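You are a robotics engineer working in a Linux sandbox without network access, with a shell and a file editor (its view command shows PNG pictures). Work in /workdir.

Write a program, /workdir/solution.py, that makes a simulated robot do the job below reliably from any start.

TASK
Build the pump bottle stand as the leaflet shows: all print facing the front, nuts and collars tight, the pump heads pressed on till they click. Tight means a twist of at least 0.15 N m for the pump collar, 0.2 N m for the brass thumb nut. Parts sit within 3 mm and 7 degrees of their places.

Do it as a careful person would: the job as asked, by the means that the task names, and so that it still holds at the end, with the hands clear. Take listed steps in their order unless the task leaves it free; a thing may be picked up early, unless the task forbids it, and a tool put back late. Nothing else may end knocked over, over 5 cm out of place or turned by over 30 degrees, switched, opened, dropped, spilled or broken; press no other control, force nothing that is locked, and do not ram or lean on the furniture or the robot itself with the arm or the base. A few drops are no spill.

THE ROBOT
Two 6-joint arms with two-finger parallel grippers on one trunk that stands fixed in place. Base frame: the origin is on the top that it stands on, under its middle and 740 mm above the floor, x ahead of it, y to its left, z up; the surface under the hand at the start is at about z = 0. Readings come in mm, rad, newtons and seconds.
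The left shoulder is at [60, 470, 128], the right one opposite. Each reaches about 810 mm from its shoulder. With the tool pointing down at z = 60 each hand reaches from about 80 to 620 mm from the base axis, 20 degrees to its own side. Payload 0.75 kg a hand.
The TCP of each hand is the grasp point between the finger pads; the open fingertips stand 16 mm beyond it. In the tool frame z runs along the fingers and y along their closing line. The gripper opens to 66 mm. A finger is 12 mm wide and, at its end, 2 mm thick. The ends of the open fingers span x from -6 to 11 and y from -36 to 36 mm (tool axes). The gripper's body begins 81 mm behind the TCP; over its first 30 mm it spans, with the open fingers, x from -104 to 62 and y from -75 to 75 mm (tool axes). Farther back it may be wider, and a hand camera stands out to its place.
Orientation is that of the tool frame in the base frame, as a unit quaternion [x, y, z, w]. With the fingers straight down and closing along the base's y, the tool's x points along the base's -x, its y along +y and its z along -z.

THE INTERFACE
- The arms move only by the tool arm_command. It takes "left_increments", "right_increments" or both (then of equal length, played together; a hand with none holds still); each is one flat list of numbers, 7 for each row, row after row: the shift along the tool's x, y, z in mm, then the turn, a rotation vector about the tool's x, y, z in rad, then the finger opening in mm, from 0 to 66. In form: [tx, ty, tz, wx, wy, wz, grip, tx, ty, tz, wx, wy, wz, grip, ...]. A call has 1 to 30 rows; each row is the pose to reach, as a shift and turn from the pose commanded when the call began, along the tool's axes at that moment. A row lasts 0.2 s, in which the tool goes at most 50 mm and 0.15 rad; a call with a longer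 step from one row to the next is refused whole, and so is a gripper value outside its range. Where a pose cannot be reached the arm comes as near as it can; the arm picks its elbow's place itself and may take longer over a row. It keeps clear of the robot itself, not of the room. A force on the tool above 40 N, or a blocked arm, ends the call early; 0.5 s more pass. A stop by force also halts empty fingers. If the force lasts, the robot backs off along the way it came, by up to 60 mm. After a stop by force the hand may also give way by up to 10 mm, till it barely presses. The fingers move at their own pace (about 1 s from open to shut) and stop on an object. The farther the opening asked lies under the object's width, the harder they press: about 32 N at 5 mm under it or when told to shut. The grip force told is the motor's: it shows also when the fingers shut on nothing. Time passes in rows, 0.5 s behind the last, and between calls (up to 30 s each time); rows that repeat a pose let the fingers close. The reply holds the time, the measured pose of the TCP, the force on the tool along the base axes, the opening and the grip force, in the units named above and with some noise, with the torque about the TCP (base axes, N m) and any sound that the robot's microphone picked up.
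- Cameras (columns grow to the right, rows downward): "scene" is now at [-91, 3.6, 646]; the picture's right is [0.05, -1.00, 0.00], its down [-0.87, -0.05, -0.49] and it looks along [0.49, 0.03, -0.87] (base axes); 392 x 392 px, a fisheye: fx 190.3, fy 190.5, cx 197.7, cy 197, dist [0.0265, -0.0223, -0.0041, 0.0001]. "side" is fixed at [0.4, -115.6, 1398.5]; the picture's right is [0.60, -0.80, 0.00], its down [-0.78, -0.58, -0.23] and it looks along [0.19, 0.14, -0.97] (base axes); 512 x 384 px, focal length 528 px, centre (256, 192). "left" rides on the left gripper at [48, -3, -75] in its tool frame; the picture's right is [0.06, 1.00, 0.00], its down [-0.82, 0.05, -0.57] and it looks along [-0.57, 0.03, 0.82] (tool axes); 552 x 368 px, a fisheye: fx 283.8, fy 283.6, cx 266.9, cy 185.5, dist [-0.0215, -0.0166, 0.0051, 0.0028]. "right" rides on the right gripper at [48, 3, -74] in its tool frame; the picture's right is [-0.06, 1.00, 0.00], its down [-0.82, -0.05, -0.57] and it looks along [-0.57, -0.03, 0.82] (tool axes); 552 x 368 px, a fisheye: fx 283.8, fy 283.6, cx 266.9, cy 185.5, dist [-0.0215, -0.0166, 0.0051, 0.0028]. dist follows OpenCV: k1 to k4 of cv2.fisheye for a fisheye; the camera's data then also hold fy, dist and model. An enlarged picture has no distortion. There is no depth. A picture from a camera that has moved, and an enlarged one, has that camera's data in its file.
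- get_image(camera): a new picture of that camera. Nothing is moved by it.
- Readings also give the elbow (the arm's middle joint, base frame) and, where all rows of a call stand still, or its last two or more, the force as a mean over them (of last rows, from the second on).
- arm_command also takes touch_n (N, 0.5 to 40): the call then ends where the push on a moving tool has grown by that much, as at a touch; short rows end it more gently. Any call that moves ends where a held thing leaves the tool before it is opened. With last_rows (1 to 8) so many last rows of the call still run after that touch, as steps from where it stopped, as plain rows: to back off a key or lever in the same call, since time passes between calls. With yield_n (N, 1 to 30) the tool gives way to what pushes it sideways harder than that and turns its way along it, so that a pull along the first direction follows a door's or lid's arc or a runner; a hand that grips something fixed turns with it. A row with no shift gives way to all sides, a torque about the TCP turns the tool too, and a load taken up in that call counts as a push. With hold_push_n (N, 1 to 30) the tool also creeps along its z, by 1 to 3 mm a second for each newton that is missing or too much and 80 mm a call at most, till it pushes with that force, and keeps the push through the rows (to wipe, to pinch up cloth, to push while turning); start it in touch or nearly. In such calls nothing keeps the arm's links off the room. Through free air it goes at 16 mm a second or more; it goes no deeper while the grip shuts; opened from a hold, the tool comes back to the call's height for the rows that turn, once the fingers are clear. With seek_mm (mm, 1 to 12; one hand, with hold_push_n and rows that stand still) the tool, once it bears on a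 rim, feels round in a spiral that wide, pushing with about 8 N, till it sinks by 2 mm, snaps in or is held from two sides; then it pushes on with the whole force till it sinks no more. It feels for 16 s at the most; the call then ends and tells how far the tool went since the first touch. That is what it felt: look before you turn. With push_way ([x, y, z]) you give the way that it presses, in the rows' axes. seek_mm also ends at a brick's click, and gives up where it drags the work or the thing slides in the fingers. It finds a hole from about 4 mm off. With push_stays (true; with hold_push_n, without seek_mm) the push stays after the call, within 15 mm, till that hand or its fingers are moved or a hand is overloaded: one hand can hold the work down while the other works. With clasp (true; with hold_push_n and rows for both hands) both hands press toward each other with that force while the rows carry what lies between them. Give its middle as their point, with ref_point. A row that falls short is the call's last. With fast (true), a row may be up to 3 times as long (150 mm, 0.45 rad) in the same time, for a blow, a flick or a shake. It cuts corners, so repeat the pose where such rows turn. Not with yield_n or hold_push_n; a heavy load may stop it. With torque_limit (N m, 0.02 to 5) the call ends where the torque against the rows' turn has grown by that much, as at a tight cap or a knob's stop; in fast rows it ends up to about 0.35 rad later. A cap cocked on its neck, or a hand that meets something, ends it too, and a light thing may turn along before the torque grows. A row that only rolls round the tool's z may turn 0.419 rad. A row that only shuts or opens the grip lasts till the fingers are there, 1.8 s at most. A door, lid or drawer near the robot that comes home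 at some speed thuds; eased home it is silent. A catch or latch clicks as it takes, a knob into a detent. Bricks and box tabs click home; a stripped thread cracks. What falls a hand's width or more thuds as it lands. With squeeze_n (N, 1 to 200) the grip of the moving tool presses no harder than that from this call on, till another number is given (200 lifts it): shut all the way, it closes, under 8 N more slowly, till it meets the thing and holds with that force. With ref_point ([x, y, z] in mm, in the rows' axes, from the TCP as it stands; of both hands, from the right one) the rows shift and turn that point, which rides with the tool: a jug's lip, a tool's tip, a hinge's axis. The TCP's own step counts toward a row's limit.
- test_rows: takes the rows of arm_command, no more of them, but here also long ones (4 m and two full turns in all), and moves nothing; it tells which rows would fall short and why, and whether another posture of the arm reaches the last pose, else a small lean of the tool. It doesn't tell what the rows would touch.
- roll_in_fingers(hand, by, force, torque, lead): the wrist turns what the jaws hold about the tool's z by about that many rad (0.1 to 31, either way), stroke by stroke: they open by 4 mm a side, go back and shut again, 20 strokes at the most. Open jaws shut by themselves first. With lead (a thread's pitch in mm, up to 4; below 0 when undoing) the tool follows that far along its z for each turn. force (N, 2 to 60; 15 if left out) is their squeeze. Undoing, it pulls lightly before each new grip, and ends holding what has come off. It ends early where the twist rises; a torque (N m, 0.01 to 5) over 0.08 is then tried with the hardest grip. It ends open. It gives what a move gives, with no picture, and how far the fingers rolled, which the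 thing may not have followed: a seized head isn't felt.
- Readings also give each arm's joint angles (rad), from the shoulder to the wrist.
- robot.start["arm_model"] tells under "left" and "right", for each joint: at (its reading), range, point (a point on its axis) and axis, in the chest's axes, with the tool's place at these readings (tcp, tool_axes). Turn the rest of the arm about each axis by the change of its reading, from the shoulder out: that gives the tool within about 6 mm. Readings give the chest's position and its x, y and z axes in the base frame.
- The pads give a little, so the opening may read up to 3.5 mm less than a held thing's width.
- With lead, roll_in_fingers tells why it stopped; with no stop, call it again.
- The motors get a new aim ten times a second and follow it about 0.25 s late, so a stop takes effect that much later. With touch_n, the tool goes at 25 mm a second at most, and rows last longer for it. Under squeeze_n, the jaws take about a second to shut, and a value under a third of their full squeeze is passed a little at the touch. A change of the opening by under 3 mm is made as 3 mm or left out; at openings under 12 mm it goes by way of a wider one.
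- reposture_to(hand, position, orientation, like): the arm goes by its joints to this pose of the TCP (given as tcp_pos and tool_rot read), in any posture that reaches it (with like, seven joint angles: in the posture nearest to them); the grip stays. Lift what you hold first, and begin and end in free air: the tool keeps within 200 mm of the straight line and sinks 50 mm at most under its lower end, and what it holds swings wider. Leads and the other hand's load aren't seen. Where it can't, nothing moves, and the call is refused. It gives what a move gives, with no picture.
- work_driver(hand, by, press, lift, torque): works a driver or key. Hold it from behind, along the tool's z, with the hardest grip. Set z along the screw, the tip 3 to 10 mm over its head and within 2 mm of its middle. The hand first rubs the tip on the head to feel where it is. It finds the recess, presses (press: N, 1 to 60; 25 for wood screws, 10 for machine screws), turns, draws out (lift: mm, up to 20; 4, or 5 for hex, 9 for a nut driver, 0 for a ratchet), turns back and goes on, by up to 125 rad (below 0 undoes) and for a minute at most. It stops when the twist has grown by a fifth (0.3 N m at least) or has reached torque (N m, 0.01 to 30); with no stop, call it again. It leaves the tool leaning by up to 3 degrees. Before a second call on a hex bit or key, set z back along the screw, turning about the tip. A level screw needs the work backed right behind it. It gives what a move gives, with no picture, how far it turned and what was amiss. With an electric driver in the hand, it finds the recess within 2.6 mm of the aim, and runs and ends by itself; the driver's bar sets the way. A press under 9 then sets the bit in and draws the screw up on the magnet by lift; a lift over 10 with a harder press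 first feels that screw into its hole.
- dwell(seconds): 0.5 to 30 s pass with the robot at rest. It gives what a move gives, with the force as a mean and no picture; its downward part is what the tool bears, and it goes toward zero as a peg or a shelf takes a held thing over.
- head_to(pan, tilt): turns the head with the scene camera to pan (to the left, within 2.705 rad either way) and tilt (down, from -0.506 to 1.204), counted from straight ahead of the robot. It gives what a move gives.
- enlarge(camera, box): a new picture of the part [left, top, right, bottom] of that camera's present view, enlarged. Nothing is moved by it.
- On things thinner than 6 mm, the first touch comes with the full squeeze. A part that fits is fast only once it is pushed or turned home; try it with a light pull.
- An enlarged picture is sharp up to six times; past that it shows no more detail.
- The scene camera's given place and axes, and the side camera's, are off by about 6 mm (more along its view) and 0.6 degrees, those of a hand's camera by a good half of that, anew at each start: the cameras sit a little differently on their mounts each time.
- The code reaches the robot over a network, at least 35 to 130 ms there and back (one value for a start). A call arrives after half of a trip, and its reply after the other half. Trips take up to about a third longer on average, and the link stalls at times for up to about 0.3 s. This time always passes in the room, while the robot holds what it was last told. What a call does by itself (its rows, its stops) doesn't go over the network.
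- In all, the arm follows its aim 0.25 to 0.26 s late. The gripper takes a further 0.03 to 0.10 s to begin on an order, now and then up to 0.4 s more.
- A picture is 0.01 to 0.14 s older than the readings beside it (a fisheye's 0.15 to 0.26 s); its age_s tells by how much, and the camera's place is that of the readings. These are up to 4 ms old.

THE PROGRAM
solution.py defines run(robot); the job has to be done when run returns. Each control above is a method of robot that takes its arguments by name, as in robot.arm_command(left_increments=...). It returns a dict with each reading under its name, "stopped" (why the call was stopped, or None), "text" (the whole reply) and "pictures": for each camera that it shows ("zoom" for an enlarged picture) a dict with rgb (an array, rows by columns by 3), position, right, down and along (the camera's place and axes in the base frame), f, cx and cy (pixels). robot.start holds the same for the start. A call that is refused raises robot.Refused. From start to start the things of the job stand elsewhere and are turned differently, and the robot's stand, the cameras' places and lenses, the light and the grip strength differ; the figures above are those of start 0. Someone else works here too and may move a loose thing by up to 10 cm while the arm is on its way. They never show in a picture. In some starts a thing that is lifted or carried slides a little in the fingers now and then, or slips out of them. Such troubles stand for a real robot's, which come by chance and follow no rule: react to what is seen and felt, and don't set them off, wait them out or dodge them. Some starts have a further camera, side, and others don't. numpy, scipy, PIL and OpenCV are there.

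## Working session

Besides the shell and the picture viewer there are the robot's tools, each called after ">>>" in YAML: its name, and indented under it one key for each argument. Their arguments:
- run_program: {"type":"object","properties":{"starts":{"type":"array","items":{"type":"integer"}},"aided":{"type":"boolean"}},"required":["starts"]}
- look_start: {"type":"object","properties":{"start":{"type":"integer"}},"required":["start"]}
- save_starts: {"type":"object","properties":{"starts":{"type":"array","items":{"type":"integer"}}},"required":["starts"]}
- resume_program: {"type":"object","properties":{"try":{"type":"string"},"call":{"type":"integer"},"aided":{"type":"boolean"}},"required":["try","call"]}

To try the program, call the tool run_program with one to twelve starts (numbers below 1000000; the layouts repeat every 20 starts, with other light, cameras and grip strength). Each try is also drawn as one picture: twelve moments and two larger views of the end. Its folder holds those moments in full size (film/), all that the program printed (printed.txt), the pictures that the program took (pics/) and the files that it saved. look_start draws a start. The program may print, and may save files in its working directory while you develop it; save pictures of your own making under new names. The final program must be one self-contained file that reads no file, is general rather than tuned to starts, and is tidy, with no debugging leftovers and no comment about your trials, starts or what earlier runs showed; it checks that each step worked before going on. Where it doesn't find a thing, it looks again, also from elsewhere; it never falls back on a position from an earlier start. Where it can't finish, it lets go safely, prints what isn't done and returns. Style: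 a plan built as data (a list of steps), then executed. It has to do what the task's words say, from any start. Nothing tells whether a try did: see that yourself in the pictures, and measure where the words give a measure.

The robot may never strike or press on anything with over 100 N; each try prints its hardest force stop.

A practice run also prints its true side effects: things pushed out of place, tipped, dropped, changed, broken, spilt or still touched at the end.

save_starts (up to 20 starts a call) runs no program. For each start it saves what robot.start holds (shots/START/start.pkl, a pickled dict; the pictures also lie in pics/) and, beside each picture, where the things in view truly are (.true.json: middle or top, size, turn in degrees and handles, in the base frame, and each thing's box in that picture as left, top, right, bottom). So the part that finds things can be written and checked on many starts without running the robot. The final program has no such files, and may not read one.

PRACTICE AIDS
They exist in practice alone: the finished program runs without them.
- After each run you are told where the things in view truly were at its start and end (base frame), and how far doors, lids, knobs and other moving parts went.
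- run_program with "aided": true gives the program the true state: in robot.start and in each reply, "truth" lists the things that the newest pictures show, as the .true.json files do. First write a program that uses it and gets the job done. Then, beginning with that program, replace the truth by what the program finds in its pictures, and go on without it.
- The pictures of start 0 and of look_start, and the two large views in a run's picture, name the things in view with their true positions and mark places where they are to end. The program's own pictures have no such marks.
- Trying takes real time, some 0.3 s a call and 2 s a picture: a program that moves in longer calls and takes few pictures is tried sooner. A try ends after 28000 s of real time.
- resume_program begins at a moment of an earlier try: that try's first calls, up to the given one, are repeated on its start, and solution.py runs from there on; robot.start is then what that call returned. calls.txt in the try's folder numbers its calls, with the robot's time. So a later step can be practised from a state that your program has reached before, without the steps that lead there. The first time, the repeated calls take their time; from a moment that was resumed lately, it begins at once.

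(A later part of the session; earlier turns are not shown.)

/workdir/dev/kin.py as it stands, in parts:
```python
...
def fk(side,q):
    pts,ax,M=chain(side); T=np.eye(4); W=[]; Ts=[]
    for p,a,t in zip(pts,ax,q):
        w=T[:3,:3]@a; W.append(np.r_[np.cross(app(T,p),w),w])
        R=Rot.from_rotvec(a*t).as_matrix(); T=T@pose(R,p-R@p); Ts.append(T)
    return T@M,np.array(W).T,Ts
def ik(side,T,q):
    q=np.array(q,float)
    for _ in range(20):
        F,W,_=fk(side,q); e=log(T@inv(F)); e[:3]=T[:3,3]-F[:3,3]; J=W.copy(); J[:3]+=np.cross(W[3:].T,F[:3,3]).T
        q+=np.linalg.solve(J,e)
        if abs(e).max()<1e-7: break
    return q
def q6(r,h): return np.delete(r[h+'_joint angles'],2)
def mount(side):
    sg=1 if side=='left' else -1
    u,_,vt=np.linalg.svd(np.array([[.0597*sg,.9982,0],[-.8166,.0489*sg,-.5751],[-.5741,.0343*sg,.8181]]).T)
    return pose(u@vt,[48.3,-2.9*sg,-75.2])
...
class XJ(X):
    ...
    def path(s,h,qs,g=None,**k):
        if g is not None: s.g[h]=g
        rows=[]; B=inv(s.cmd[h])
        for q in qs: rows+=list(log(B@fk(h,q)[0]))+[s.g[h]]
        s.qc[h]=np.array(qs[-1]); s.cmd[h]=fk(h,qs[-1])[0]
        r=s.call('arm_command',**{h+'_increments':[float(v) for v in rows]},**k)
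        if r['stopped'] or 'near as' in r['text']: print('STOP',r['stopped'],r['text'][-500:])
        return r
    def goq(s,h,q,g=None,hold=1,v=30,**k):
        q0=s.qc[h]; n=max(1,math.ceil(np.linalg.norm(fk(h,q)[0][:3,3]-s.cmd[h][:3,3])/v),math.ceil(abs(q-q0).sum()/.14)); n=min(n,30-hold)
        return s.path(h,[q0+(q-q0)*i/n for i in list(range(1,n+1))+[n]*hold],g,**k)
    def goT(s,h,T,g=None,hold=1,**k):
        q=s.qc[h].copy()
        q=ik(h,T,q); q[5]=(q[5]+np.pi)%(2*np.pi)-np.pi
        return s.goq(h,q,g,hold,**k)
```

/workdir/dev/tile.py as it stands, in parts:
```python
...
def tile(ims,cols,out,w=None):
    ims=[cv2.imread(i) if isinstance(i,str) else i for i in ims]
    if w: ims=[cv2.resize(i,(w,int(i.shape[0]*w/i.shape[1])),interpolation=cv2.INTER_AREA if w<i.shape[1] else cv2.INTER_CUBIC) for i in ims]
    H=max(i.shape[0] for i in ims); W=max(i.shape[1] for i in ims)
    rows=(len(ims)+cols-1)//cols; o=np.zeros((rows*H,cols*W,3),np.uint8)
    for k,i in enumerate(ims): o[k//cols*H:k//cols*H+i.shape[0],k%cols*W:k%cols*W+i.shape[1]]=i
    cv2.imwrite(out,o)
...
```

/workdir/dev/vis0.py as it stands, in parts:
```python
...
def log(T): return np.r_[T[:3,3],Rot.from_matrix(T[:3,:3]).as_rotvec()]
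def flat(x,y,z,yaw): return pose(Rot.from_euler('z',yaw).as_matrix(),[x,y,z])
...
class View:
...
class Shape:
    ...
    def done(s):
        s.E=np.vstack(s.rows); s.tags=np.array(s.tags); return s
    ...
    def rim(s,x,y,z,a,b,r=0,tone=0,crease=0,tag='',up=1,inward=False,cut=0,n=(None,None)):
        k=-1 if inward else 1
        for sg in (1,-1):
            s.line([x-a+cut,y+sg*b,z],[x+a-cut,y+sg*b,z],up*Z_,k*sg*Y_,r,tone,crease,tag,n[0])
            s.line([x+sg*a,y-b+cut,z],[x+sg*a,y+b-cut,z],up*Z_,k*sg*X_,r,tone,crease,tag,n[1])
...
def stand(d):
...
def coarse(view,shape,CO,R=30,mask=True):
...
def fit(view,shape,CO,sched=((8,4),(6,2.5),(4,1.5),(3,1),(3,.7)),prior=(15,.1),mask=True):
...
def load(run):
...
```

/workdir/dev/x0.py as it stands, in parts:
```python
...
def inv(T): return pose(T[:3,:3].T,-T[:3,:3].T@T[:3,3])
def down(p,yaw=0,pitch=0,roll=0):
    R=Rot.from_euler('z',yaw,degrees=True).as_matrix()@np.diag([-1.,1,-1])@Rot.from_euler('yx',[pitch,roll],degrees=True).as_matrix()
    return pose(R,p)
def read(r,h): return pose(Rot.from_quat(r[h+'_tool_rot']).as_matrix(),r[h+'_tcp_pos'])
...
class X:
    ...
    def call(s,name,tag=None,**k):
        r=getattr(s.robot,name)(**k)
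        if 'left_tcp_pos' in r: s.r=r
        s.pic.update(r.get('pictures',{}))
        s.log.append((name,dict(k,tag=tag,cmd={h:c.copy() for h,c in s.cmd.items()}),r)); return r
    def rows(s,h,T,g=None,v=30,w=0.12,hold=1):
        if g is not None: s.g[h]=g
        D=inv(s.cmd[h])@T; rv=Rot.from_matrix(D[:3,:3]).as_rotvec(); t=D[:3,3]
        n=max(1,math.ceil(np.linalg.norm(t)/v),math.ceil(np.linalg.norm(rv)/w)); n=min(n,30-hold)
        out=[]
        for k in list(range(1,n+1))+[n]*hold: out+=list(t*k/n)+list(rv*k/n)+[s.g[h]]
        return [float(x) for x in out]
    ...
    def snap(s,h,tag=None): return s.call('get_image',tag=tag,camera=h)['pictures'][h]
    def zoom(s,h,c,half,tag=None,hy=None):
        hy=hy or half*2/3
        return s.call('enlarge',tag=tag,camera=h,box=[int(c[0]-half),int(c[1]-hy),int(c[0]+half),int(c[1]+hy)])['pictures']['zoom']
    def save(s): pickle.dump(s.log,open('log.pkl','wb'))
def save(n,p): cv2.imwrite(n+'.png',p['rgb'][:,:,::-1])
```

```bash
cd /workdir/dev; cat > f8.py <<'E'
from kin import *
np.set_printoptions(precision=1,suppress=True,linewidth=190)
d=pickle.load(open('/workdir/pics/stand_items3.pkl','rb'))[0]
def stand3(d):
    s=Shape(); n=(40,14)
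    s.rim(0,0,d['zp'],d['a'],d['b'],tag='plate',n=n,cut=2,crease=1)
    t=stand(d); keep=~np.isin(t.tags,['plate','foot']); s.rows.append(t.E[keep]); s.tags+=list(t.tags[keep]); s.boxes=t.boxes[1:]; s.cyls=t.cyls
    return s.done()
S=stand3(d); L=pickle.load(open('/workdir/runs/006_start14/log.pkl','rb')); D=load('006_start14'); h='left'
t=D[0]['truth']; O=flat(*t['centre'][:2],0,np.radians(t['yaw'])); v=View(D[0]['pic']); CO=fit(v,S,coarse(v,S,inv(v.T)@O))[0]
E=inv(v.T)@O@inv(CO); prev=None; R={}
for e in D[1:]:
    v=View(e['pic']); q=ik(h,v.T@inv(mount(h)),q6(e['r'],h)); qc=ik(h,L[e['idx']][1]['cmd'][h],q)
    if prev is None: CO=fit(v,S,inv(v.T@E)@O,mask=False)[0]; prev=(v.T,CO); q0=qc.copy(); q0[0]-=.008; E=inv(v.T)@O@inv(CO)
    C0=inv(v.T@E)@O; CO,H,res=fit(v,S,C0,mask=False,prior=(3,.02)); j=int(e['tag'][1])
    W=fk(h,q)[1][:,j]; T=inv(v.T); w=T[:3,:3]@W[3:]; tw=-np.r_[T[:3,:3]@W[:3]+np.cross(T[:3,3],w),w]
    x=tw@H@log(CO@inv(C0))/(tw@H@tw)
    R.setdefault(j,[]).append(((qc-q0)[j],(q-q0)[j],x))
for j in R:
    a=np.array(R[j]).T*1000; print('joint',j,'mrad cmd',a[0]); print('      read-cmd',a[1]-a[0]); print('     true-read',a[2])
E=[];last=None
for n,k,r in L:
    if k.get('tag') in('creep','step'):
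        h='left' if n=='dwell' or 'left_increments' in k else 'right'
        qc=ik(h,k['cmd'][h],q6(r,h)); q=ik(h,read(r,h),qc); F,W,_=fk(h,q); f=np.array(r[h+'_wrist_force']); tau=(W[:3].T@f+W[3:].T@np.cross(F[:3,3],f))/1000+W[3:].T@r[h+'_wrist_torque']
        if n=='dwell': print('creep',r['time_s'],(q-qc)*1000,tau)
        else: E.append(np.r_[h=='left',q-qc,tau,len(k[h+'_increments'])/7])
E=np.array(E); np.set_printoptions(precision=3)
for s in(1,0):
    e=E[E[:,0]==s]
    for j in range(6):
        p=np.polyfit(e[:,1+j],e[:,7+j],1); print(s,j,'Kp',p,'res',np.std(np.polyval(p,e[:,1+j])-e[:,7+j]).round(3),'dev pct',np.percentile(e[:,1+j]*1000,[2,15,30,70,85,98]).round(1))
E
python3 f8.py
```

```text
Traceback (most recent call last):
  File "/workdir/dev/f8.py", line 10, in <module>
    t=D[0]['truth']; O=flat(*t['centre'][:2],0,np.radians(t['yaw'])); v=View(D[0]['pic']); CO=fit(v,S,coarse(v,S,inv(v.T)@O))[0]
      ~^^^
IndexError: list index out of range
```

```bash
cd /workdir; python3 - <<'E'
s=open('dev/kin.py').read()
i=s.index("def ik("); j=s.index("def q6(")
s=s[:i]+'''def ik(side,T,q=None):
    sg=1 if side=='left' else -1
    d=T[:3,3]-199.7*T[:3,2]-[60,470*sg,128]; az=np.arctan2(d[1],d[0]); r=np.hypot(d[0],d[1]); L1=np.hypot(59.55,300); D=np.hypot(r,d[2])
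    lean=np.arctan2(r,d[2]); a=np.arccos((L1*L1+D*D-300**2)/(2*L1*D)); b=np.arccos((300**2+D*D-L1*L1)/(600*D))
    q2=lean-a-np.arctan2(59.55,300); fore=lean+b
    e=(Rot.from_euler('ZY',[az,fore]).inv()*Rot.from_matrix(T[:3,:3])).as_euler('ZYZ')
    return np.array([-sg*az,q2,fore-q2,-sg*e[0],e[1],-sg*e[2]])
'''+s[j:]
open('dev/kin.py','w').write(s)
E
cd dev; python3 -c "
from kin import *
for h in('left','right'):
    q=np.array([.7,.2,1.2,.1,1.5,-2.]); print(ik(h,fk(h,q)[0]))"; sed -i 's/006_start14/007_start14/g' f8.py
```

```text
[ 0.7  0.2  1.2  0.1  1.5 -2. ]
[ 0.7  0.2  1.2  0.1  1.5 -2. ]
```

>>> run_program:
  starts: [14]
  aided: true

```text
start 14: the program crashed; ended at 8 s after 2 calls; force stops 0; side effects: none; picture: runs/007_start14/film.png
truly, at the start (base frame, mm): bottle stand middle [342.0, 13.0, 62.0], turned -99.0 degrees; shampoo bottle middle [425.0, 325.0, 65.0], turned -90.0 degrees; shampoo sign middle [250.0, 255.0, 17.0], turned -90.0 degrees; pump body middle [440.0, -200.0, 72.0], turned -90.0 degrees; conditioner bottle middle [425.0, 241.0, 65.0], turned -90.0 degrees; conditioner sign middle [250.0, 395.0, 17.0], turned -90.0 degrees; pump body middle [440.0, -270.0, 72.0], turned -90.0 degrees; body wash bottle middle [425.0, 409.0, 65.0], turned -90.0 degrees; body wash sign middle [250.0, 325.0, 17.0], turned -90.0 degrees; pump body middle [440.0, -340.0, 72.0], turned -90.0 degrees; locking bar middle [325.0, 325.0, 18.0], turned -90.0 degrees; pump collar middle [309.0, -214.0, 13.0], turned -104.0 degrees; pump head middle [364.0, -200.0, 17.0], turned -90.0 degrees; pump collar middle [305.0, -270.0, 13.0], turned -90.0 degrees; pump head middle [364.0, -270.0, 17.0], turned -90.0 degrees; pump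 collar middle [305.0, -340.0, 13.0], turned -90.0 degrees
truly, at the end (base frame, mm): bottle stand middle [342.0, 13.0, 62.0], turned -99.0 degrees; shampoo bottle middle [425.0, 325.0, 65.0], turned -90.0 degrees; shampoo sign middle [250.0, 255.0, 17.0], turned -90.0 degrees; pump body middle [440.0, -200.0, 72.0], turned -90.0 degrees; conditioner bottle middle [425.0, 241.0, 65.0], turned -90.0 degrees; conditioner sign middle [250.0, 395.0, 17.0], turned -90.0 degrees; pump body middle [440.0, -270.0, 72.0], turned -90.0 degrees; body wash bottle middle [425.0, 409.0, 65.0], turned -90.0 degrees; body wash sign middle [250.0, 325.0, 17.0], turned -90.0 degrees; pump body middle [440.0, -340.0, 72.0], turned -90.0 degrees; locking bar middle [325.0, 325.0, 18.0], turned -90.0 degrees; pump collar middle [309.0, -214.0, 13.0], turned -104.0 degrees; pump head middle [364.0, -200.0, 17.0], turned -90.0 degrees; pump collar middle [305.0, -270.0, 13.0], turned -90.0 degrees; pump head middle [364.0, -270.0, 17.0], turned -90.0 degrees; pump collar middle [305.0, -340.0, 13.0], turned -90.0 degrees
/workdir/dev/kin.py:17: RuntimeWarning: invalid value encountered in arccos
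  lean=np.arctan2(r,d[2]); a=np.arccos((L1*L1+D*D-300**2)/(2*L1*D)); b=np.arccos((300**2+D*D-L1*L1)/(600*D))
Traceback (most recent call last):
  File "solution.py", line 10, in run
    x.goT(h,down([C[0],C[1],230])); x.goT(h,down([C[0]-40,C[1],90]),hold=4); q0=x.qc[h].copy()
    ~~~~~^^^^^^^^^^^^^^^^^^^^^^^^^
  File "/workdir/dev/kin.py", line 43, in goT
    q=ik(h,T,q); q[5]=(q[5]+np.pi)%(2*np.pi)-np.pi
  File "/workdir/dev/kin.py", line 19, in ik
    e=(Rot.from_euler('ZY',[az,fore]).inv()*Rot.from_matrix(T[:3,:3])).as_euler('ZYZ')
       ~~~~~~~~~~~~~~~~~~~~~~~~~~~~~~~~~~~~^~~~~~~~~~~~~~~~~~~~~~~~~~
  File "scipy/spatial/transform/_rotation.pyx", line 2692, in scipy.spatial.transform._rotation.Rotation.__mul__
  File "scipy/spatial/transform/_rotation.pyx", line 870, in scipy.spatial.transform._rotation.Rotation.__init__
ValueError: Found zero norm quaternions in `quat`.
```

```bash
cd /workdir/dev; python3 f8.py
```

```text
Traceback (most recent call last):
  File "/workdir/dev/f8.py", line 10, in <module>
    t=D[0]['truth']; O=flat(*t['centre'][:2],0,np.radians(t['yaw'])); v=View(D[0]['pic']); CO=fit(v,S,coarse(v,S,inv(v.T)@O))[0]
      ~^^^
IndexError: list index out of range
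```

```bash
cd /workdir; cat > solution.py <<'E'
import sys; sys.path.insert(0,'/workdir/dev')
from kin import *
def run(robot):
    x=XJ(robot)
    st=[t for t in robot.start['truth'] if t['name']=='bottle stand'][0]
    C=np.array(st['centre']); 
    try:
        x.goT('left',down([280,350,280])); x.goT('right',down([280,-380,280]))
        h='right'
        x.goT(h,down([C[0],C[1],230])); x.goT(h,down([C[0]-40,C[1],90]),hold=4); q0=x.qc[h].copy()
        x.snap(h,tag='ref')
        for j,a in enumerate([.008,.02,.012,.012,.012,.012]):
            for k in [1,2,3,2,1,0,-1,-2,-3,-2,-1,0]:
                q=q0.copy(); q[j]+=a*k; x.goq(h,q,hold=3); x.zoom(h,(276,138),138,tag=f'j{j}',hy=138)
        q=q0.copy(); q[1]+=.05; x.goq(h,q); x.goq(h,q0)
        for t in (1,2,4,8,16): x.call('dwell',seconds=t,tag='creep')
        rng=np.random.default_rng(0)
        x.goT(h,down([C[0]-40,C[1],190]),hold=2); q0=x.qc[h].copy()
        for k in range(40):
            x.goq(h,q0+rng.normal(size=6)*[.01,.03,.015,.01,.01,.01],hold=int(rng.integers(0,4)),tag='step')
        x.goT(h,down([280,-380,280]))
        h='left'
        x.goT(h,down([200,40,190]),hold=2); q0=x.qc[h].copy()
        for k in range(40):
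            x.goq(h,q0+rng.normal(size=6)*[.01,.03,.015,.01,.01,.01],hold=int(rng.integers(0,4)),tag='step')
        for y in (0,-30,-50,-65,-75):
            for z in (170,150,170):
                r=x.goT(h,down([150,y,z]),hold=2); print('reach',y,z,np.hypot(np.hypot(90,470-y),z+72).round(),r['left_tcp_pos'],r['left_wrist_force'])
                if r['stopped']: x.cmd[h]=read(r,h); x.qc[h]=ik(h,x.cmd[h])
        x.goT(h,down([280,350,280]))
        # drag the stand by the middle pocket
        h='right'; T=down([C[0],C[1],200],-3+90)
        x.goT(h,T); 
        for z in (100,45,34): r=x.goT(h,down([C[0],C[1],z],87),hold=2); print(r['right_tcp_pos'])
        x.snap(h,tag='d0'); r=x.goT(h,down([C[0],C[1],34],87),g=0,hold=8); print(r['right_grip_width'],r['right_grip_force']); x.snap(h,tag='d1')
        for k in range(1,9):
            r=x.goT(h,down([C[0]-k*10,C[1]+k*2,34],87-k*6),hold=1); print(r['right_tcp_pos'],r['right_wrist_force'],r['right_wrist_torque'],r['right_grip_width'],[(t['centre'],t['yaw']) for t in r['truth'] if 'stand' in t['name']])
            if r['stopped']: break
        x.goq(h,x.qc[h],g=66,hold=5); T=x.cmd[h].copy(); T[2,3]=200; x.goT(h,T)
    finally: x.save()
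E
sed -i "s/007_start14/008_start2/g; s/h='left'$/h='right'/; s/h='left' if n=='dwell' or 'left_increments' in k else 'right'/h='left' if 'left_increments' in k else 'right'/; s/for e in D\[1:\]:/for e in D[1:-2]:/" dev/f8.py
```

```text
(no output)
```

>>> run_program:
  starts: [2]
  aided: true

```text
start 2: the program ran to its end; ended at 334 s after 272 calls; force stops 0; side effects: none; picture: runs/008_start2/film.png
truly, at the start (base frame, mm): bottle stand middle [307.0, -96.0, 62.0], turned -93.0 degrees; shampoo bottle middle [396.0, 245.0, 65.0], turned -83.0 degrees; shampoo sign middle [232.0, 153.0, 17.0], turned -83.0 degrees; pump body middle [440.0, -300.0, 72.0], turned -90.0 degrees; conditioner bottle middle [389.0, 177.0, 65.0], turned -83.0 degrees; conditioner sign middle [214.0, 292.0, 17.0], turned -83.0 degrees; pump body middle [440.0, -370.0, 72.0], turned -90.0 degrees; body wash bottle middle [386.0, 328.0, 65.0], turned -83.0 degrees; body wash sign middle [223.0, 223.0, 17.0], turned -83.0 degrees; pump body middle [440.0, -440.0, 72.0], turned -90.0 degrees; locking bar middle [297.0, 232.0, 18.0], turned -83.0 degrees; pump collar middle [305.0, -300.0, 13.0], turned -90.0 degrees; pump head middle [364.0, -300.0, 17.0], turned -90.0 degrees; pump collar middle [305.0, -370.0, 13.0], turned -90.0 degrees; pump head middle [364.0, -370.0, 17.0], turned -90.0 degrees; pump collar middle [305.0, -440.0, 13.0], turned -90.0 degrees
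truly, at the end (base frame, mm): bottle stand middle [244.0, -91.0, 62.0], turned -97.0 degrees; shampoo bottle middle [396.0, 245.0, 65.0], turned -83.0 degrees; shampoo sign middle [232.0, 153.0, 17.0], turned -83.0 degrees; pump body middle [440.0, -300.0, 72.0], turned -90.0 degrees; conditioner bottle middle [389.0, 177.0, 65.0], turned -83.0 degrees; conditioner sign middle [214.0, 292.0, 17.0], turned -83.0 degrees; pump body middle [440.0, -370.0, 72.0], turned -90.0 degrees; body wash bottle middle [386.0, 328.0, 65.0], turned -83.0 degrees; body wash sign middle [223.0, 223.0, 17.0], turned -83.0 degrees; pump body middle [440.0, -440.0, 72.0], turned -90.0 degrees; locking bar middle [297.0, 232.0, 18.0], turned -83.0 degrees; pump collar middle [305.0, -300.0, 13.0], turned -90.0 degrees; pump head middle [364.0, -300.0, 17.0], turned -90.0 degrees; pump collar middle [305.0, -370.0, 13.0], turned -90.0 degrees; pump head middle [364.0, -370.0, 17.0], turned -90.0 degrees; pump collar middle [305.0, -440.0, 13.0], turned -90.0 degrees
reach 0 170 536.0 [150.8, 2.3, 173.4] [-2.6, 18.2, -7.0]
reach 0 150 528.0 [151.1, -0.2, 157.4] [1.3, -3.6, 6.5]
reach 0 170 536.0 [150.4, 1.1, 170.7] [-2.6, 16.0, -7.3]
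reach -30 170 563.0 [150.3, -29.0, 172.5] [-5.2, 21.5, -7.9]
reach -30 150 554.0 [150.5, -30.1, 155.3] [1.4, -2.8, 4.6]
reach -30 170 563.0 [150.3, -28.8, 172.2] [-3.6, 20.6, -7.0]
reach -50 170 581.0 [150.8, -48.8, 173.7] [-4.0, 25.4, -9.1]
reach -50 150 573.0 [151.1, -50.4, 152.9] [1.8, -9.3, 5.7]
reach -50 170 581.0 [150.9, -49.5, 173.0] [-4.5, 25.3, -8.5]
reach -65 170 594.0 [150.7, -63.9, 173.4] [-4.2, 26.7, -10.2]
reach -65 150 586.0 [150.7, -64.8, 143.7] [4.2, -20.4, 5.6]
reach -65 170 594.0 [150.5, -64.1, 173.0] [-4.7, 27.9, -9.6]
reach -75 170 603.0 [150.9, -74.5, 173.4] [-4.0, 24.8, -7.2]
reach -75 150 595.0 [150.9, -76.0, 133.4] [6.2, -33.5, 6.2]
reach -75 170 603.0 [150.6, -74.9, 173.2] [-3.6, 23.1, -7.2]
[308.5, -95.3, 107.2]
[308.9, -94.3, 52.6]
[308.8, -94.4, 42.7]
0.0 20.0
[300.3, -93.7, 36.0] [6.4, 4.9, 2.6] [-0.18, 0.19, 0.0] 0.0 [([307.0, -96.0, 62.0], -93.0)]
[290.1, -92.8, 31.4] [7.0, 9.2, 1.2] [-0.25, 0.13, 0.03] 0.0 [([307.0, -96.0, 62.0], -93.0)]
[291.1, -93.5, 31.1] [13.1, 6.8, -3.0] [0.19, -0.04, 0.06] 0.0 [([307.0, -96.0, 62.0], -93.0)]
[287.7, -93.8, 32.2] [20.5, 12.3, 2.1] [-0.23, 0.2, 0.04] 0.0 [([303.0, -96.0, 62.0], -93.0)]
[279.5, -92.7, 34.1] [21.7, 9.4, 2.7] [-0.23, 0.0, 0.08] 0.0 [([295.0, -95.0, 62.0], -93.0)]
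[270.0, -90.2, 34.5] [17.4, 5.4, 4.6] [0.21, -0.41, 0.17] 0.0 [([285.0, -94.0, 62.0], -93.0)]
[259.0, -87.5, 34.5] [15.1, 4.8, -0.6] [0.28, -0.38, 0.18] 0.0 [([273.0, -92.0, 62.0], -94.0)]
[250.0, -85.8, 34.6] [14.8, 2.6, -1.2] [0.22, -0.34, 0.15] 0.0 [([264.0, -91.0, 62.0], -94.0)]
```

```bash
cd /workdir/dev; python3 f8.py; cut -c1-200 ../runs/008_start2/printed.txt | head -16
```

```text
joint 0 mrad cmd [  8.  16.  24.  16.   8.   0.  -8. -16. -24. -16.  -8.   0.]
      read-cmd [-1.7 -1.2 -1.9  4.7  4.4  4.9  3.   4.   3.3 -2.4 -2.6  0.2]
     true-read [ 0.   0.2  0.3  1.   0.5 -0.   0.9  0.3  1.1  0.4  0.3 -0.1]
joint 1 mrad cmd [ 20.  40.  60.  40.  20.   0. -20. -40. -60. -40. -20.   0.]
      read-cmd [-14.4 -16.3 -13.5   6.3  26.1  26.7  24.2  25.7  21.3   0.9 -15.6 -14.4]
     true-read [ 1.1  0.4  0.1  0.   0.2  0.6  0.5 -0.3  2.   1.3  0.8  0.6]
joint 2 mrad cmd [ 12.  24.  36.  24.  12.  -0. -12. -24. -36. -24. -12.  -0.]
      read-cmd [-2.6 -7.7 -6.5  4.6  5.1  4.2 11.8  6.6  4.3 -4.7 -6.8 -2.6]
     true-read [ 0.3  0.2  0.5  0.8  0.5  0.5  0.1  0.4  0.5  0.7 -0.   0.4]
joint 3 mrad cmd [ 12.  24.  36.  24.  12.  -0. -12. -24. -36. -24. -12.  -0.]
      read-cmd [-14.7 -11.1  -8.1   2.   -2.5  -0.6  -0.7  -5.7  -3.2  -8.4  -9.5 -10. ]
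     true-read [ 0.7  0.9  0.7  0.7  0.7 -0.2  0.9  0.3  0.9  1.7  1.2  0.5]
joint 4 mrad cmd [ 12.  24.  36.  24.  12.   0. -12. -24. -36. -24. -12.   0.]
      read-cmd [-5.  -6.9 -7.2  5.8 12.   5.6  6.7  0.3  4.7 -7.3 -3.1  0.8]
     true-read [ 1.1  0.   0.5  0.3  0.7 -0.4  0.8  0.5  0.2  0.2  0.4  0.4]
joint 5 mrad cmd [ 12.  24.  36.  24.  12.   0. -12. -24. -36. -24. -12.   0.]
      read-cmd [-3.1 -1.9  0.8  7.4  4.5  7.4  4.4  7.2  4.9 -1.2 -2.8 -0.7]
     true-read [-0.6 -1.   0.2 -0.1 -0.4 -0.7 -0.5  0.1 -0.7 -0.8 -0.4 -0.4]
creep 131.1 [ 0.8 25.1  2.1 -7.9 -1.6 -0.3] [-0.3  1.2 -2.3 -0.1 -2.1  0. ]
creep 133.7 [ 0.9 23.8  1.6 -6.8 -1.5 -0.6] [ 0.   0.9 -1.9  0.  -1.7  0. ]
creep 138.4 [ 0.  21.4  2.5 -5.8 -1.7 -1.9] [ 0.2  1.1 -1.8  0.1 -1.7  0. ]
creep 147.0 [ 0.3 18.8  0.6 -6.7 -0.  -1.3] [ 0.1  0.9 -1.  -0.  -1.1 -0. ]
creep 163.6 [ 1.1 12.   2.1 -7.3 -1.8 -0.3] [-0.   0.1 -1.3 -0.  -1.  -0. ]
1 0 Kp [62.301 -0.235] res 0.245 dev pct [-1.9 -0.5  1.4  5.3  6.1  9.1]
1 1 Kp [35.667  0.19 ] res 1.513 dev pct [-19.2 -15.4 -10.9  18.6  23.   25.3]
1 2 Kp [412.461  -1.05 ] res 1.956 dev pct [-10.2  -4.9  -3.2   6.8   8.3  12. ]
1 3 Kp [13.247  0.063] res 0.155 dev pct [-11.4 -10.   -7.5  -4.3  -2.3  -0.3]
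1 4 Kp [39.041 -0.49 ] res 2.214 dev pct [-7.3 -4.8 -3.1  1.1  4.4  7.6]
1 5 Kp [ 6.57  -0.016] res 0.028 dev pct [-4.2 -2.   1.   6.   8.7  9.7]
0 0 Kp [75.589 -0.124] res 0.254 dev pct [-2.6 -0.9 -0.4  5.   6.1  8.3]
0 1 Kp [59.669 -0.224] res 1.505 dev pct [-14.8 -11.   -7.3  27.7  29.5  31.6]
0 2 Kp [357.748   0.036] res 1.745 dev pct [-11.4  -9.   -7.3   4.5   6.8  10.9]
0 3 Kp [14.926  0.127] res 0.172 dev pct [-11.6  -9.3  -8.6  -5.8  -4.9  -2.8]
0 4 Kp [96.744 -0.873] res 1.904 dev pct [-4.  -1.4  0.4  5.5  6.6 11.6]
0 5 Kp [ 3.974 -0.015] res 0.028 dev pct [-5.4 -1.9  0.1  4.4  6.5  8.6]
reach 0 170 536.0 [150.8, 2.3, 173.4] [-2.6, 18.2, -7.0]
reach 0 150 528.0 [151.1, -0.2, 157.4] [1.3, -3.6, 6.5]
reach 0 170 536.0 [150.4, 1.1, 170.7] [-2.6, 16.0, -7.3]
reach -30 170 563.0 [150.3, -29.0, 172.5] [-5.2, 21.5, -7.9]
reach -30 150 554.0 [150.5, -30.1, 155.3] [1.4, -2.8, 4.6]
reach -30 170 563.0 [150.3, -28.8, 172.2] [-3.6, 20.6, -7.0]
reach -50 170 581.0 [150.8, -48.8, 173.7] [-4.0, 25.4, -9.1]
reach -50 150 573.0 [151.1, -50.4, 152.9] [1.8, -9.3, 5.7]
reach -50 170 581.0 [150.9, -49.5, 173.0] [-4.5, 25.3, -8.5]
reach -65 170 594.0 [150.7, -63.9, 173.4] [-4.2, 26.7, -10.2]
reach -65 150 586.0 [150.7, -64.8, 143.7] [4.2, -20.4, 5.6]
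reach -65 170 594.0 [150.5, -64.1, 173.0] [-4.7, 27.9, -9.6]
reach -75 170 603.0 [150.9, -74.5, 173.4] [-4.0, 24.8, -7.2]
reach -75 150 595.0 [150.9, -76.0, 133.4] [6.2, -33.5, 6.2]
reach -75 170 603.0 [150.6, -74.9, 173.2] [-3.6, 23.1, -7.2]
[308.5, -95.3, 107.2]
```

```bash
cd /workdir; cat > solution.py <<'E'
import sys; sys.path.insert(0,'/workdir/dev')
from kin import *
np.set_printoptions(precision=1,suppress=True,linewidth=190)
def run(robot):
    x=XJ(robot); rng=np.random.default_rng(0)
    D=np.array([3.2,20,6.5,4,6,3.5])/1000
    try:
        for h,sg in(('left',1),('right',-1)):
            T=down([280,350*sg,280]); r=x.call('reposture_to',hand=h,position=[280,350*sg,280],orientation=[0,1,0,0]); x.cmd[h]=T; x.qc[h]=ik(h,T); print(r[h+'_tcp_pos'],r[h+'_joint angles'],r['time_s'])
        for h,sg in(('left',1),('right',-1)):
          T0=down([250,30*sg,200]); x.goT(h,T0); q0=x.qc[h].copy()
          for name,amps in dict(none=[0]*2,p2a=np.linspace(2,.6,14)*np.tile([1,-1],7),p2b=np.linspace(3.5,1,14)*np.tile([1,-1],7),
                 p4a=np.linspace(1.5,.7,16)*np.tile([1,1,-1,-1],4),p4b=np.linspace(2.2,.7,24)*np.tile([1,1,-1,-1],6)).items():
            E=[];P=[]
            for k in range(10):
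                q=q0+rng.normal(size=6)*[.015,.04,.025,.015,.015,.015]; q1=x.qc[h]
                r=x.path(h,[(q+q1)/2,q]+[q+D*a*[1,1,-1,1,-1,1] for a in amps]+[q,q],tag=name)
                E.append(ik(h,read(r,h))-q); P.append(read(r,h)[:3,3]-x.cmd[h][:3,3])
            print(h,name,'mean',np.mean(E,0)*1e3,'sd',np.std(E,0)*1e3,'pos',np.mean(P,0),np.std(P,0).round(2).tolist())
          x.goT(h,down([280,350*sg,280]))
    finally: x.save()
E
```

```text
(no output)
```

>>> run_program:
  starts: [2,25]
  aided: true

```text
start 2: the program crashed; ended at 69 s after 24 calls; force stops 0; side effects: none; picture: runs/009_start2/film.png
truly, at the start (base frame, mm): bottle stand middle [307.0, -96.0, 62.0], turned -93.0 degrees; shampoo bottle middle [396.0, 245.0, 65.0], turned -83.0 degrees; shampoo sign middle [232.0, 153.0, 17.0], turned -83.0 degrees; pump body middle [440.0, -300.0, 72.0], turned -90.0 degrees; conditioner bottle middle [389.0, 177.0, 65.0], turned -83.0 degrees; conditioner sign middle [214.0, 292.0, 17.0], turned -83.0 degrees; pump body middle [440.0, -370.0, 72.0], turned -90.0 degrees; body wash bottle middle [386.0, 328.0, 65.0], turned -83.0 degrees; body wash sign middle [223.0, 223.0, 17.0], turned -83.0 degrees; pump body middle [440.0, -440.0, 72.0], turned -90.0 degrees; locking bar middle [297.0, 232.0, 18.0], turned -83.0 degrees; pump collar middle [305.0, -300.0, 13.0], turned -90.0 degrees; pump head middle [364.0, -300.0, 17.0], turned -90.0 degrees; pump collar middle [305.0, -370.0, 13.0], turned -90.0 degrees; pump head middle [364.0, -370.0, 17.0], turned -90.0 degrees; pump collar middle [305.0, -440.0, 13.0], turned -90.0 degrees
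truly, at the end (base frame, mm): bottle stand middle [307.0, -96.0, 62.0], turned -93.0 degrees; shampoo bottle middle [396.0, 245.0, 65.0], turned -83.0 degrees; shampoo sign middle [232.0, 153.0, 17.0], turned -83.0 degrees; pump body middle [440.0, -300.0, 72.0], turned -90.0 degrees; conditioner bottle middle [389.0, 177.0, 65.0], turned -83.0 degrees; conditioner sign middle [214.0, 292.0, 17.0], turned -83.0 degrees; pump body middle [440.0, -370.0, 72.0], turned -90.0 degrees; body wash bottle middle [386.0, 328.0, 65.0], turned -83.0 degrees; body wash sign middle [223.0, 223.0, 17.0], turned -83.0 degrees; pump body middle [440.0, -440.0, 72.0], turned -90.0 degrees; locking bar middle [297.0, 232.0, 18.0], turned -83.0 degrees; pump collar middle [305.0, -300.0, 13.0], turned -90.0 degrees; pump head middle [364.0, -300.0, 17.0], turned -90.0 degrees; pump collar middle [305.0, -370.0, 13.0], turned -90.0 degrees; pump head middle [364.0, -370.0, 17.0], turned -90.0 degrees; pump collar middle [305.0, -440.0, 13.0], turned -90.0 degrees
[283.3, 346.9, 274.7] [0.506, -0.321, 0.0, 1.749, -0.003, 1.733, 0.503] 1.7
[284.4, -346.1, 274.4] [0.504, -0.318, 0.0, 1.745, 0.002, 1.73, 0.503] 3.0
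left none mean [-1.2 24.8  5.3  0.8  0.1 -1.3] sd [ 2.4 18.1  6.8  2.7  1.9  4. ] pos [  0.7  -0.3 -13.5] [0.87, 1.73, 9.16]
left p2a mean [ 0.2 27.3  7.8  0.5 -2.   0.6] sd [0.5 3.2 2.9 1.2 3.3 2. ] pos [  0.1  -0.6 -15.3] [0.39, 1.03, 1.1]
Traceback (most recent call last):
  File "solution.py", line 17, in run
    r=x.path(h,[(q+q1)/2,q]+[q+D*a*[1,1,-1,1,-1,1] for a in amps]+[q,q],tag=name)
  File "/workdir/dev/kin.py", line 35, in path
    r=s.call('arm_command',**{h+'_increments':[float(v) for v in rows]},**k)
  File "/workdir/dev/x0.py", line 22, in call
    r=getattr(s.robot,name)(**k)
Refused: row 4 steps farther than a row can; nothing moved

start 25: the program crashed; ended at 67 s after 24 calls; force stops 0; side effects: none; picture: runs/009_start25/film.png
truly, at the start (base frame, mm): bottle stand middle [297.0, 18.0, 62.0], turned -61.0 degrees; shampoo bottle middle [408.0, 340.0, 65.0], turned -71.0 degrees; shampoo sign middle [223.0, 253.0, 17.0], turned -88.0 degrees; pump body middle [440.0, -200.0, 72.0], turned -90.0 degrees; conditioner bottle middle [398.0, 245.0, 65.0], turned -88.0 degrees; conditioner sign middle [218.0, 393.0, 17.0], turned -88.0 degrees; pump body middle [440.0, -270.0, 72.0], turned -90.0 degrees; body wash bottle middle [393.0, 413.0, 65.0], turned -88.0 degrees; body wash sign middle [221.0, 323.0, 17.0], turned -88.0 degrees; pump body middle [440.0, -340.0, 72.0], turned -90.0 degrees; locking bar middle [296.0, 326.0, 18.0], turned -88.0 degrees; pump collar middle [305.0, -200.0, 13.0], turned -90.0 degrees; pump head middle [364.0, -200.0, 17.0], turned -90.0 degrees; pump collar middle [305.0, -270.0, 13.0], turned -90.0 degrees; pump head middle [364.0, -270.0, 17.0], turned -90.0 degrees; pump collar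 middle [305.0, -340.0, 13.0], turned -90.0 degrees
truly, at the end (base frame, mm): bottle stand middle [297.0, 18.0, 62.0], turned -61.0 degrees; shampoo bottle middle [408.0, 340.0, 65.0], turned -71.0 degrees; shampoo sign middle [223.0, 253.0, 17.0], turned -88.0 degrees; pump body middle [440.0, -200.0, 72.0], turned -90.0 degrees; conditioner bottle middle [398.0, 245.0, 65.0], turned -88.0 degrees; conditioner sign middle [218.0, 393.0, 17.0], turned -88.0 degrees; pump body middle [440.0, -270.0, 72.0], turned -90.0 degrees; body wash bottle middle [393.0, 413.0, 65.0], turned -88.0 degrees; body wash sign middle [221.0, 323.0, 17.0], turned -88.0 degrees; pump body middle [440.0, -340.0, 72.0], turned -90.0 degrees; locking bar middle [296.0, 326.0, 18.0], turned -88.0 degrees; pump collar middle [305.0, -200.0, 13.0], turned -90.0 degrees; pump head middle [364.0, -200.0, 17.0], turned -90.0 degrees; pump collar middle [305.0, -270.0, 13.0], turned -90.0 degrees; pump head middle [364.0, -270.0, 17.0], turned -90.0 degrees; pump collar middle [305.0, -340.0, 13.0], turned -90.0 degrees
[284.0, 346.3, 274.9] [0.504, -0.321, 0.0, 1.747, 0.0, 1.73, 0.506] 1.4
[284.1, -346.8, 274.1] [0.503, -0.321, 0.0, 1.751, 0.0, 1.73, 0.499] 2.7
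left none mean [-1.4 22.8  7.4 -1.2 -0.6 -0.3] sd [ 2.6 19.   5.3  3.5  3.8  3. ] pos [  0.9   0.2 -13.2] [0.88, 1.86, 9.24]
left p2a mean [-1.  26.4  5.  -0.5  2.7 -1.1] sd [1.  4.5 4.1 1.2 3.6 2.2] pos [  0.6   0.2 -14.1] [0.28, 1.1, 1.87]
Traceback (most recent call last):
  File "solution.py", line 17, in run
    r=x.path(h,[(q+q1)/2,q]+[q+D*a*[1,1,-1,1,-1,1] for a in amps]+[q,q],tag=name)
  File "/workdir/dev/kin.py", line 35, in path
    r=s.call('arm_command',**{h+'_increments':[float(v) for v in rows]},**k)
  File "/workdir/dev/x0.py", line 22, in call
    r=getattr(s.robot,name)(**k)
Refused: row 4 steps farther than a row can; nothing moved
```

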